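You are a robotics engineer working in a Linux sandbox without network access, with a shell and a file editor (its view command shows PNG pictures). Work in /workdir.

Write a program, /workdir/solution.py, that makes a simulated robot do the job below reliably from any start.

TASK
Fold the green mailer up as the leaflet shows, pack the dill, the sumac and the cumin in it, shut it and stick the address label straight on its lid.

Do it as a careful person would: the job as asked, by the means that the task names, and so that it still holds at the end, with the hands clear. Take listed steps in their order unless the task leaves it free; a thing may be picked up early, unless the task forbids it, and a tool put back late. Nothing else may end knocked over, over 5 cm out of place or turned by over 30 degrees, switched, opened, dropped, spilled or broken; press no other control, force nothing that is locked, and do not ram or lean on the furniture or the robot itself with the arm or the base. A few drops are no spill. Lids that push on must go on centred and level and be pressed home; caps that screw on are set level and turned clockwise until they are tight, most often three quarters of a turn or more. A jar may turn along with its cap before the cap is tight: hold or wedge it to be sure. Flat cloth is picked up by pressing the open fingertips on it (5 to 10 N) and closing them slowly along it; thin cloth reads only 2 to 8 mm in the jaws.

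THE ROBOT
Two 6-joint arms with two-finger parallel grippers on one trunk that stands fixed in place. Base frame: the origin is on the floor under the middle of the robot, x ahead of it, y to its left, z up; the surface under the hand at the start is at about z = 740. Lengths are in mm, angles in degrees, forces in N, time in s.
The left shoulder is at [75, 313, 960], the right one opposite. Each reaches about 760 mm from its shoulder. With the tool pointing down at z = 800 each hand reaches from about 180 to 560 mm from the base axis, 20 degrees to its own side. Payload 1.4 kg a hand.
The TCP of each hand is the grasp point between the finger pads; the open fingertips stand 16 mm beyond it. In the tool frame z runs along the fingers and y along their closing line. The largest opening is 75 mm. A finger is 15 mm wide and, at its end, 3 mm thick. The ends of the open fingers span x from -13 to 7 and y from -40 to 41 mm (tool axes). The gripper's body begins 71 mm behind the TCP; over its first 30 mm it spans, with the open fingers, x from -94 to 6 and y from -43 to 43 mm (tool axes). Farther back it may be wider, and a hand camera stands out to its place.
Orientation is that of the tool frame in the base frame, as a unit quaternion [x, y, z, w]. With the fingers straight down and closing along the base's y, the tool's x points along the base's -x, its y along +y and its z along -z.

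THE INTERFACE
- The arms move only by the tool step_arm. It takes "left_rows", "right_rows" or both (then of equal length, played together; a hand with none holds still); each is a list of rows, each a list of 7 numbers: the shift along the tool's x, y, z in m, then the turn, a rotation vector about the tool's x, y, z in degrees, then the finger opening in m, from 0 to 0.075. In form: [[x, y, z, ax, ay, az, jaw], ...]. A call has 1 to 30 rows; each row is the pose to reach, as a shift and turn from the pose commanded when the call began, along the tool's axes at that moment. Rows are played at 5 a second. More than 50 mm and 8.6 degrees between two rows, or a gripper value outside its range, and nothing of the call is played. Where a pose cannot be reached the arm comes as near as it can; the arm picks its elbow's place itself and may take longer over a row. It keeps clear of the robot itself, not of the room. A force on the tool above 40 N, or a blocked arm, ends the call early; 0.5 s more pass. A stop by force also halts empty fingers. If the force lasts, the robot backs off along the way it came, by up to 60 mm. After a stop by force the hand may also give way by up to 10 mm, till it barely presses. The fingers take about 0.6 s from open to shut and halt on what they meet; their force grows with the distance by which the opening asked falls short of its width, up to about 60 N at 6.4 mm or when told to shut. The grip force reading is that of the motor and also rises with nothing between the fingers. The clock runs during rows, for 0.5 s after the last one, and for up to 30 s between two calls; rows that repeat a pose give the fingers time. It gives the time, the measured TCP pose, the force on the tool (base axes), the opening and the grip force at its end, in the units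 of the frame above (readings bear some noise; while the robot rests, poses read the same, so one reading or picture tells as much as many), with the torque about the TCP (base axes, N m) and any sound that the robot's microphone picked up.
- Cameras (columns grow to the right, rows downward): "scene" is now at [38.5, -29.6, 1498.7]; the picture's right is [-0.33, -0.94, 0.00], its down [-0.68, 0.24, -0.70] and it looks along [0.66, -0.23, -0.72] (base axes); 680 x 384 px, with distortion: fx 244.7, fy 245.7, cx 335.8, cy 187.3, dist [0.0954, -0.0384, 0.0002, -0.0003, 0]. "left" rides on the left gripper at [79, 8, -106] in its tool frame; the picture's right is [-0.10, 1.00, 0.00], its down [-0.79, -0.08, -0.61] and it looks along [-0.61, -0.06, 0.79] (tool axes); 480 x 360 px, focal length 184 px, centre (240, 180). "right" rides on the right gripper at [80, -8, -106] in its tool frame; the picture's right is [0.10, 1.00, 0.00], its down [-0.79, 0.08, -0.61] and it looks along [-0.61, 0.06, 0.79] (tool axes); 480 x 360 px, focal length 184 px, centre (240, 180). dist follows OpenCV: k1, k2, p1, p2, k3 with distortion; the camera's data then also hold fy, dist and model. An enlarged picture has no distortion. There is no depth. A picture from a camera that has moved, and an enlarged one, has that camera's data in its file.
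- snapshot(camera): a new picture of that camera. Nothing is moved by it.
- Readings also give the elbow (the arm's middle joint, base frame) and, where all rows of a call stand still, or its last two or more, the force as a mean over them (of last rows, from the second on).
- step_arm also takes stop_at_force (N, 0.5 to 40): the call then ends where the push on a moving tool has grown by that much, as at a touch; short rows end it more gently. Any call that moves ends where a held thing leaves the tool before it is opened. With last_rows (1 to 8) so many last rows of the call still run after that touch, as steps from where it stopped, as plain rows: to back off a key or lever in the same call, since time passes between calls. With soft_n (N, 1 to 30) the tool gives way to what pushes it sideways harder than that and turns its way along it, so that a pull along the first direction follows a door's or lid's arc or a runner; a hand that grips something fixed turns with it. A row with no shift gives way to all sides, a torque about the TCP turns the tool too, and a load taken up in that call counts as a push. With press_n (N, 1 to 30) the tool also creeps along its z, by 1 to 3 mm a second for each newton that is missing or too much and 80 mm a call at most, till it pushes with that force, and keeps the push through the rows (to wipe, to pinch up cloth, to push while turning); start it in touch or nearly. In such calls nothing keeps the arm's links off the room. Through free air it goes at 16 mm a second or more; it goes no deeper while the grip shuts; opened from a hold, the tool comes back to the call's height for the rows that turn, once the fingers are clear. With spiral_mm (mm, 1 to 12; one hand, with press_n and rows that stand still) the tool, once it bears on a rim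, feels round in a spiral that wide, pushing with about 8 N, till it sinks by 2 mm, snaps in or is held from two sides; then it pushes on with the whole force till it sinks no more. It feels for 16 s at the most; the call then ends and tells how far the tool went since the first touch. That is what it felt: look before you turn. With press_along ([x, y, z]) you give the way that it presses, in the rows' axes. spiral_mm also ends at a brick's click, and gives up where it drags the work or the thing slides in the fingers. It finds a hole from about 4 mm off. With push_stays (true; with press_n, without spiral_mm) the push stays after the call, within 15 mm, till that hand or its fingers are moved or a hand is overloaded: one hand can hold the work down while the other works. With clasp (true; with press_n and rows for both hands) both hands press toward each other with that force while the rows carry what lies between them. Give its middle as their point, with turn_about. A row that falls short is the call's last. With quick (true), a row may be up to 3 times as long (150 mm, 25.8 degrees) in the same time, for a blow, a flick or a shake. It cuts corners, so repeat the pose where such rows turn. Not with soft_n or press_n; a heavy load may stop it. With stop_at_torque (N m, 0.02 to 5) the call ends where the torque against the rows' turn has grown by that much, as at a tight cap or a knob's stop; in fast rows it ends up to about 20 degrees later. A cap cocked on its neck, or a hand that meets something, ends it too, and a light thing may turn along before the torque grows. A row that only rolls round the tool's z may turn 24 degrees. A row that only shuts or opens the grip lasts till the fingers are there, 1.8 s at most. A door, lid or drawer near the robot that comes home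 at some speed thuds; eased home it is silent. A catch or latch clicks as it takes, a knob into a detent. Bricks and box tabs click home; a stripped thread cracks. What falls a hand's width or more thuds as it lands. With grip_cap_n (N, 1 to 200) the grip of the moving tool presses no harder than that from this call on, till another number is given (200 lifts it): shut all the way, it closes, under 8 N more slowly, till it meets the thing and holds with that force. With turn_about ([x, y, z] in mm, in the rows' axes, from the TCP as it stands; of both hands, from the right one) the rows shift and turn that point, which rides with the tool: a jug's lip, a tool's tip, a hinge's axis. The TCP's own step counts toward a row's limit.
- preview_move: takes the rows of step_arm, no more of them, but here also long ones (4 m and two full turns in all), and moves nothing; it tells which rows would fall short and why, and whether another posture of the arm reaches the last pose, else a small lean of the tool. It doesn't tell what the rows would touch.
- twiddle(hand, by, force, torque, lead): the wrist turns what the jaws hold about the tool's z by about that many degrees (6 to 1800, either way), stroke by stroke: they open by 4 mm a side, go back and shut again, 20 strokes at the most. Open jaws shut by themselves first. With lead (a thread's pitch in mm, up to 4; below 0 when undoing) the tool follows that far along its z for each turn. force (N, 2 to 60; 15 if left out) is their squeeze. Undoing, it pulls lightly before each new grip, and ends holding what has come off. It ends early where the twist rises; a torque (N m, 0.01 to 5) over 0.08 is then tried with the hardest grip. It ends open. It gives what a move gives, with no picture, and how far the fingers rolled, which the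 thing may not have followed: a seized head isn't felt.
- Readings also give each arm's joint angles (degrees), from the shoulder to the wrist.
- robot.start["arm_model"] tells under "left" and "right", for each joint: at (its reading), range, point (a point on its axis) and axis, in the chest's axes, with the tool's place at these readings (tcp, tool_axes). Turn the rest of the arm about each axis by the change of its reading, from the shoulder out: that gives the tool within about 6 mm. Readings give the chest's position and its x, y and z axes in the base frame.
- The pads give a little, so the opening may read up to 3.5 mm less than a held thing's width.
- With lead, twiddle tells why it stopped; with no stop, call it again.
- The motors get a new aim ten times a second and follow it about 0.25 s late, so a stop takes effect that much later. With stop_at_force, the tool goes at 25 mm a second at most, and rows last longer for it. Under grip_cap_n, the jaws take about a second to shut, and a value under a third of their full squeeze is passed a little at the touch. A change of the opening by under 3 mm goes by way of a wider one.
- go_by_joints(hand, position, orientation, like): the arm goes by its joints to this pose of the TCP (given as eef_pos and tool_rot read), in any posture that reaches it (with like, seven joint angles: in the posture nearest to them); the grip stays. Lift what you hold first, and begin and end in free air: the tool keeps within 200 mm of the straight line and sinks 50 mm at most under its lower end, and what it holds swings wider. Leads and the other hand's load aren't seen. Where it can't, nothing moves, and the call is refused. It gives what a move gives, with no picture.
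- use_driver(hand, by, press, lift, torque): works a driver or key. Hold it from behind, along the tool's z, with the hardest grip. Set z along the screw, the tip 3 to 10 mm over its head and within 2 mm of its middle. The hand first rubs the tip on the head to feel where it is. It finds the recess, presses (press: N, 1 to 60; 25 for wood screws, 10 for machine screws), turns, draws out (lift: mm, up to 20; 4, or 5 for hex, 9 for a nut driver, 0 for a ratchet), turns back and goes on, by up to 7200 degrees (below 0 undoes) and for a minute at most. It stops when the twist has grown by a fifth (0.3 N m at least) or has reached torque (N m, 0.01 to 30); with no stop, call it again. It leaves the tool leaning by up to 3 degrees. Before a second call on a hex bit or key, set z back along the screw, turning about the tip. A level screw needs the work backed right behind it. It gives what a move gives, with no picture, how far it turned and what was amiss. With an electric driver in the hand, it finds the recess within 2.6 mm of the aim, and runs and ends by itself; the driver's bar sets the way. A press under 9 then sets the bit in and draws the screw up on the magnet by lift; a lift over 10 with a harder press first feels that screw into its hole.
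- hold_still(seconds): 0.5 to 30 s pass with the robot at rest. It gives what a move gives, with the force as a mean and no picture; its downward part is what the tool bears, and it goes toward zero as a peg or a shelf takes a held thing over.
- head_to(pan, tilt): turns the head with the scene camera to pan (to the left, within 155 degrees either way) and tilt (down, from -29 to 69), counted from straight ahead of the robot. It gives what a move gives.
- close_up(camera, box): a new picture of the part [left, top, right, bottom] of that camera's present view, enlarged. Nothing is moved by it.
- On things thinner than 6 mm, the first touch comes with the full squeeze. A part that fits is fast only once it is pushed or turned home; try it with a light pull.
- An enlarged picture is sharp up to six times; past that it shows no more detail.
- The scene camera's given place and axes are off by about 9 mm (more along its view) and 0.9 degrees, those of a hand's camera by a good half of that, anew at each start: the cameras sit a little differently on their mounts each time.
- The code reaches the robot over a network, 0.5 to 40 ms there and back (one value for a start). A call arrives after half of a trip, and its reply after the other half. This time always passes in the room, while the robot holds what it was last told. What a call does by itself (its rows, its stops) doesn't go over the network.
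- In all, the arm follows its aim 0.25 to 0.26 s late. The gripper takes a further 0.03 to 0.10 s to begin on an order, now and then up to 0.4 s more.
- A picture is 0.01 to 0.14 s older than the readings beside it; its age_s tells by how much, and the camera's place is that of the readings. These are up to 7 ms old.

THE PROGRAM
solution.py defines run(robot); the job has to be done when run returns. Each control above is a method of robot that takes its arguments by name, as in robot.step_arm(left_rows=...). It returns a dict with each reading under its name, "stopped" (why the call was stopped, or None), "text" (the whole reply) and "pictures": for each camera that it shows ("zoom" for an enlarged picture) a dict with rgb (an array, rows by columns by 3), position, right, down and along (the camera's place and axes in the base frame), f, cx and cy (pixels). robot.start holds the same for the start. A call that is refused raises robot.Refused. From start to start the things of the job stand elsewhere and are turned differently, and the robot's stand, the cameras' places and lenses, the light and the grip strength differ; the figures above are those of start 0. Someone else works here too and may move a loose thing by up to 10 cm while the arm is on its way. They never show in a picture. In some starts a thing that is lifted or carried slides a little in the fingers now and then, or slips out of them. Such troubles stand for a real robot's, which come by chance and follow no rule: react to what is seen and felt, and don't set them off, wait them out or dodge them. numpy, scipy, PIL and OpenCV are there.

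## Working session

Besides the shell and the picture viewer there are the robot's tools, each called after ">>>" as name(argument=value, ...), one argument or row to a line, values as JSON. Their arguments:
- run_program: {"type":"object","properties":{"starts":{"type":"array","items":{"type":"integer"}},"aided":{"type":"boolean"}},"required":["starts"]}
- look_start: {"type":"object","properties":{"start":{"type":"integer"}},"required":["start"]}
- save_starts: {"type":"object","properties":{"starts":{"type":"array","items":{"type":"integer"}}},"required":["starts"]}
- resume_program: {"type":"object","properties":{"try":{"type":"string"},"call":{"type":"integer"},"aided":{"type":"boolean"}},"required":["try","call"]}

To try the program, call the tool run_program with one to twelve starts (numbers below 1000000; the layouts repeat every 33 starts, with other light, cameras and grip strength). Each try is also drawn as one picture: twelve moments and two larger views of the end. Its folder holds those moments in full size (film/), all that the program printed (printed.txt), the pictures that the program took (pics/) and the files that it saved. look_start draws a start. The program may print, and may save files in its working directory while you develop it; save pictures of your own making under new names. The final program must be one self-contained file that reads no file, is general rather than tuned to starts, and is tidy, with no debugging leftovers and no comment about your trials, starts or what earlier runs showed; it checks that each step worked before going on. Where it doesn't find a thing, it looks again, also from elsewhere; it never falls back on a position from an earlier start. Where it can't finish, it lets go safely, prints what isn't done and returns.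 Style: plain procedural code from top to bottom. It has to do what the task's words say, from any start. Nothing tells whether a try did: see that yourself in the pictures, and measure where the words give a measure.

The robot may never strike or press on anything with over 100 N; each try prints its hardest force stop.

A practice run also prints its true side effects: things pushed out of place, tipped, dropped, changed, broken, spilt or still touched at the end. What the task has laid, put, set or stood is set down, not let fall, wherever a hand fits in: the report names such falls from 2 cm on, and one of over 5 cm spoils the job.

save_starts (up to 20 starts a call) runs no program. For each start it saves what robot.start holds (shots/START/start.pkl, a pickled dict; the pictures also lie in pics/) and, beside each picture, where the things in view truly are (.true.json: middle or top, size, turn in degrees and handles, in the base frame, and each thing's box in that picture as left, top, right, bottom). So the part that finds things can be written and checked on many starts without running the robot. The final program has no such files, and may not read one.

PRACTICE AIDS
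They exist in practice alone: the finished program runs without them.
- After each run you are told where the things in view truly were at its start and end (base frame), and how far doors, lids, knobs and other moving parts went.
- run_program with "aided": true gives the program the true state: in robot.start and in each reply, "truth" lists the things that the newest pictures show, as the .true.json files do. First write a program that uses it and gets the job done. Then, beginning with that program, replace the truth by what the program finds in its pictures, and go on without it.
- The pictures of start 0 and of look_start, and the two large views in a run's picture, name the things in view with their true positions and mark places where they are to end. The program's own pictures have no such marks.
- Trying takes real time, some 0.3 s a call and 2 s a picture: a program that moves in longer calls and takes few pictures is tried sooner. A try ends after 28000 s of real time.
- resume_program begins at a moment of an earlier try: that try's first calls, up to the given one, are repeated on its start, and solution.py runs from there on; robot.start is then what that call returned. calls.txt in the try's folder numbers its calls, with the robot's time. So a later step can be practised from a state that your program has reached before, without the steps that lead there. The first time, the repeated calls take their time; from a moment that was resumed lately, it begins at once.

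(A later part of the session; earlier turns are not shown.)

View /tmp/a.png

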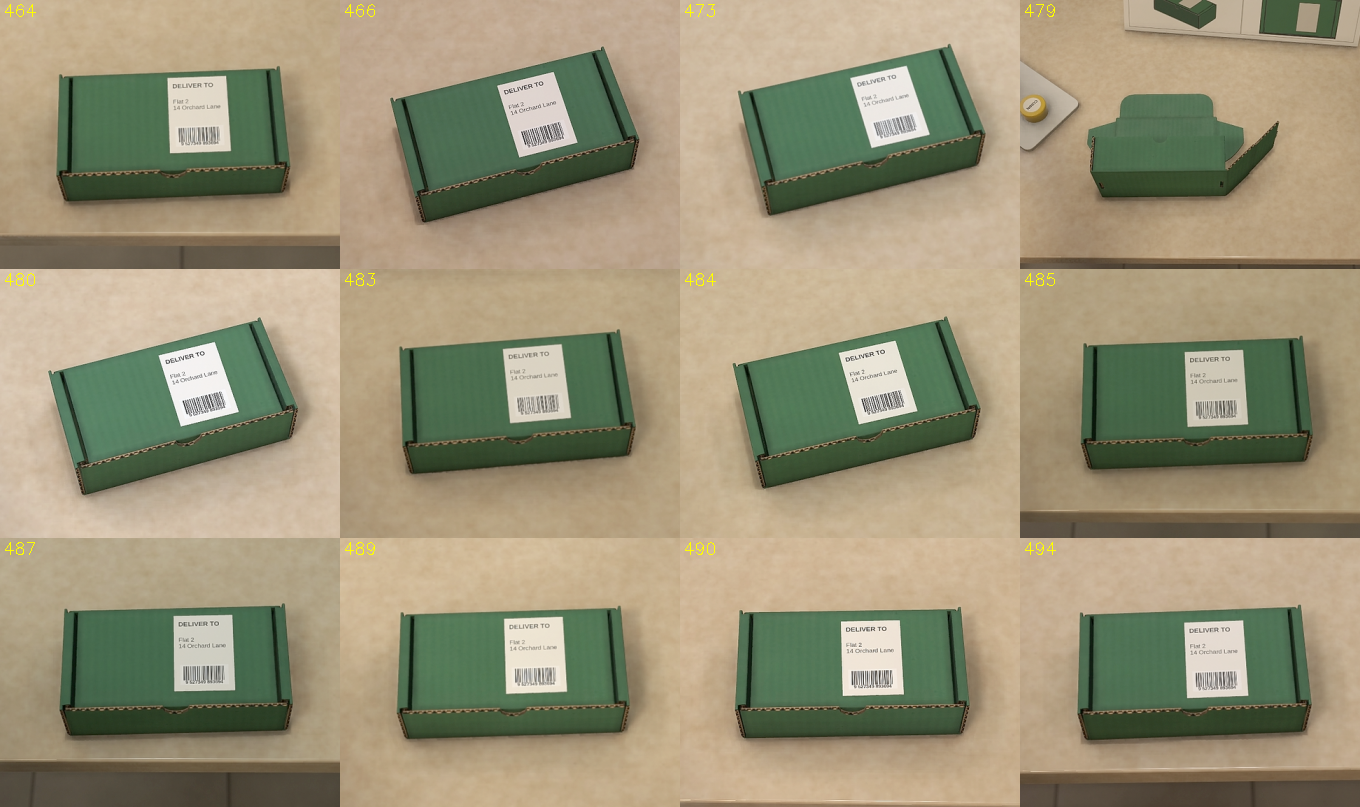

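View /tmp/b.png

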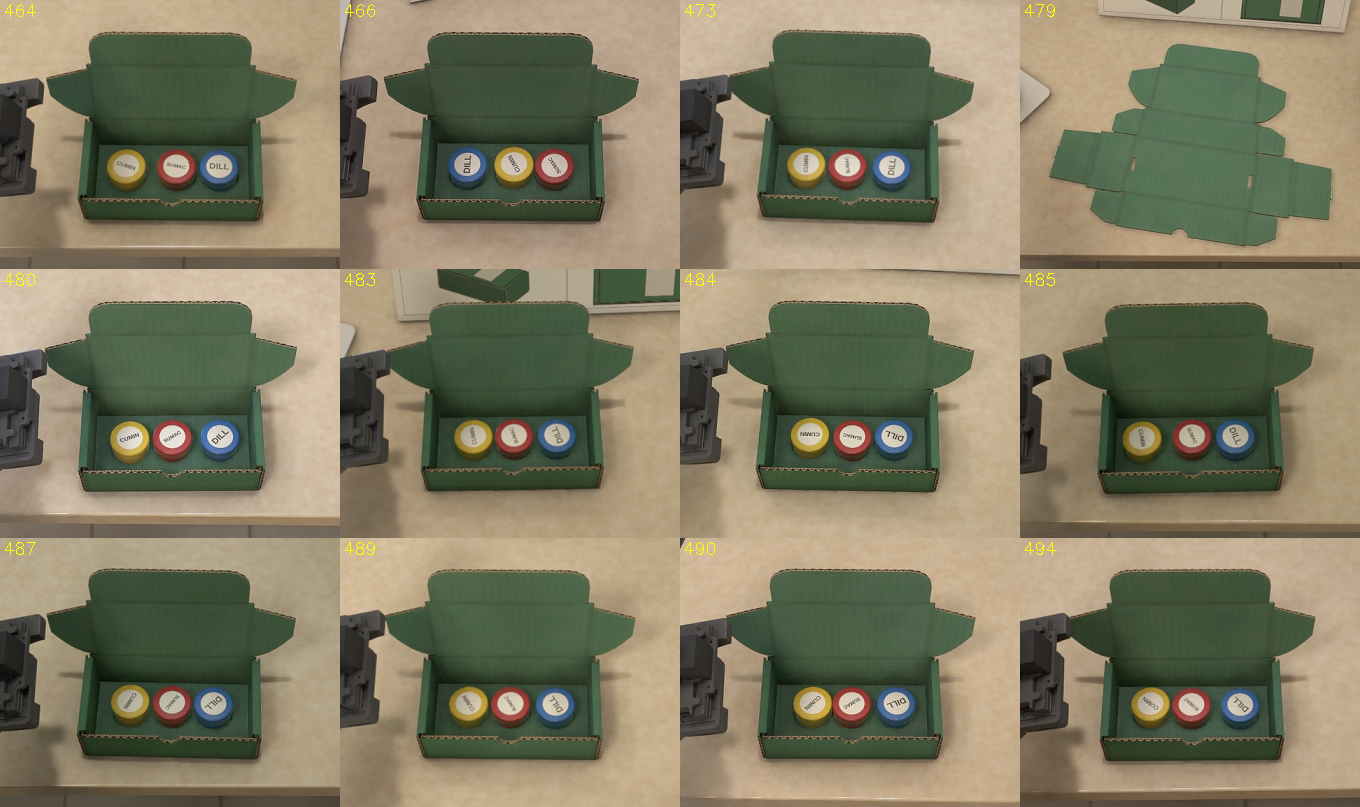

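View /tmp/c.png

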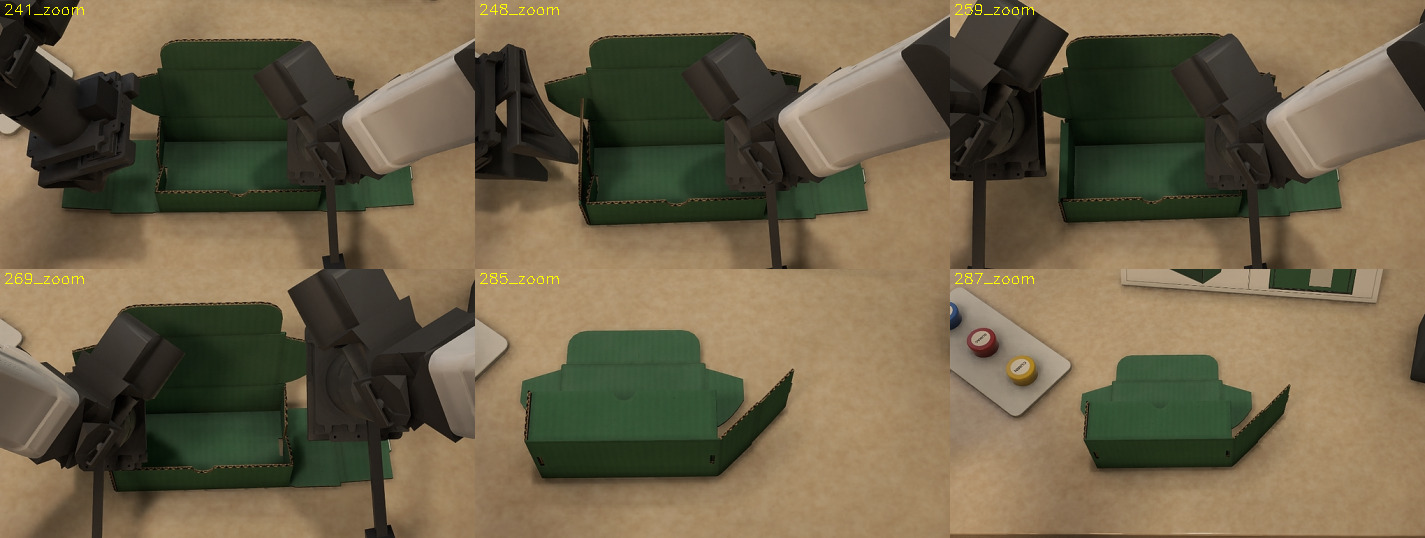

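```bash
cd /workdir; cmp solution.py runs/082_start494/solution.py && echo "same as the tried file"; python3 -m py_compile solution.py && echo compiles; grep -n -E "open\(|pickle|truth|\blog\(|\brq\(|peek\(|imread|np\.load" solution.py; grep -h Trouble runs/082_*/printed.txt | cut -c1-110
```

```text
same as the tried file
compiles
589:    bright = np.log(cv2.blur(rgb[..., 0], (3, 1)) + 10)
753:    return np.dstack([green, brown, rgb[..., 1] - rgb[..., 0], np.log(rgb[..., 1] + 8)]).astype(np.float32)
1036:    light = np.clip(np.log(light / np.percentile(light[140:280, 100:320], 60)), -0.5, 0.3)
Trouble in right_side: stopped in row 15 (left hand): the force on the tool passed its limit at 42 N (the read
Trouble in right_side: the mailer was not found.
Trouble in right_side: the mailer was not found.
Trouble in right_side: the mailer was not found.
Trouble in left_wing: the left wing crease stands at only 2 degrees.
Trouble in pack: the cumin is not where it was seen.
```

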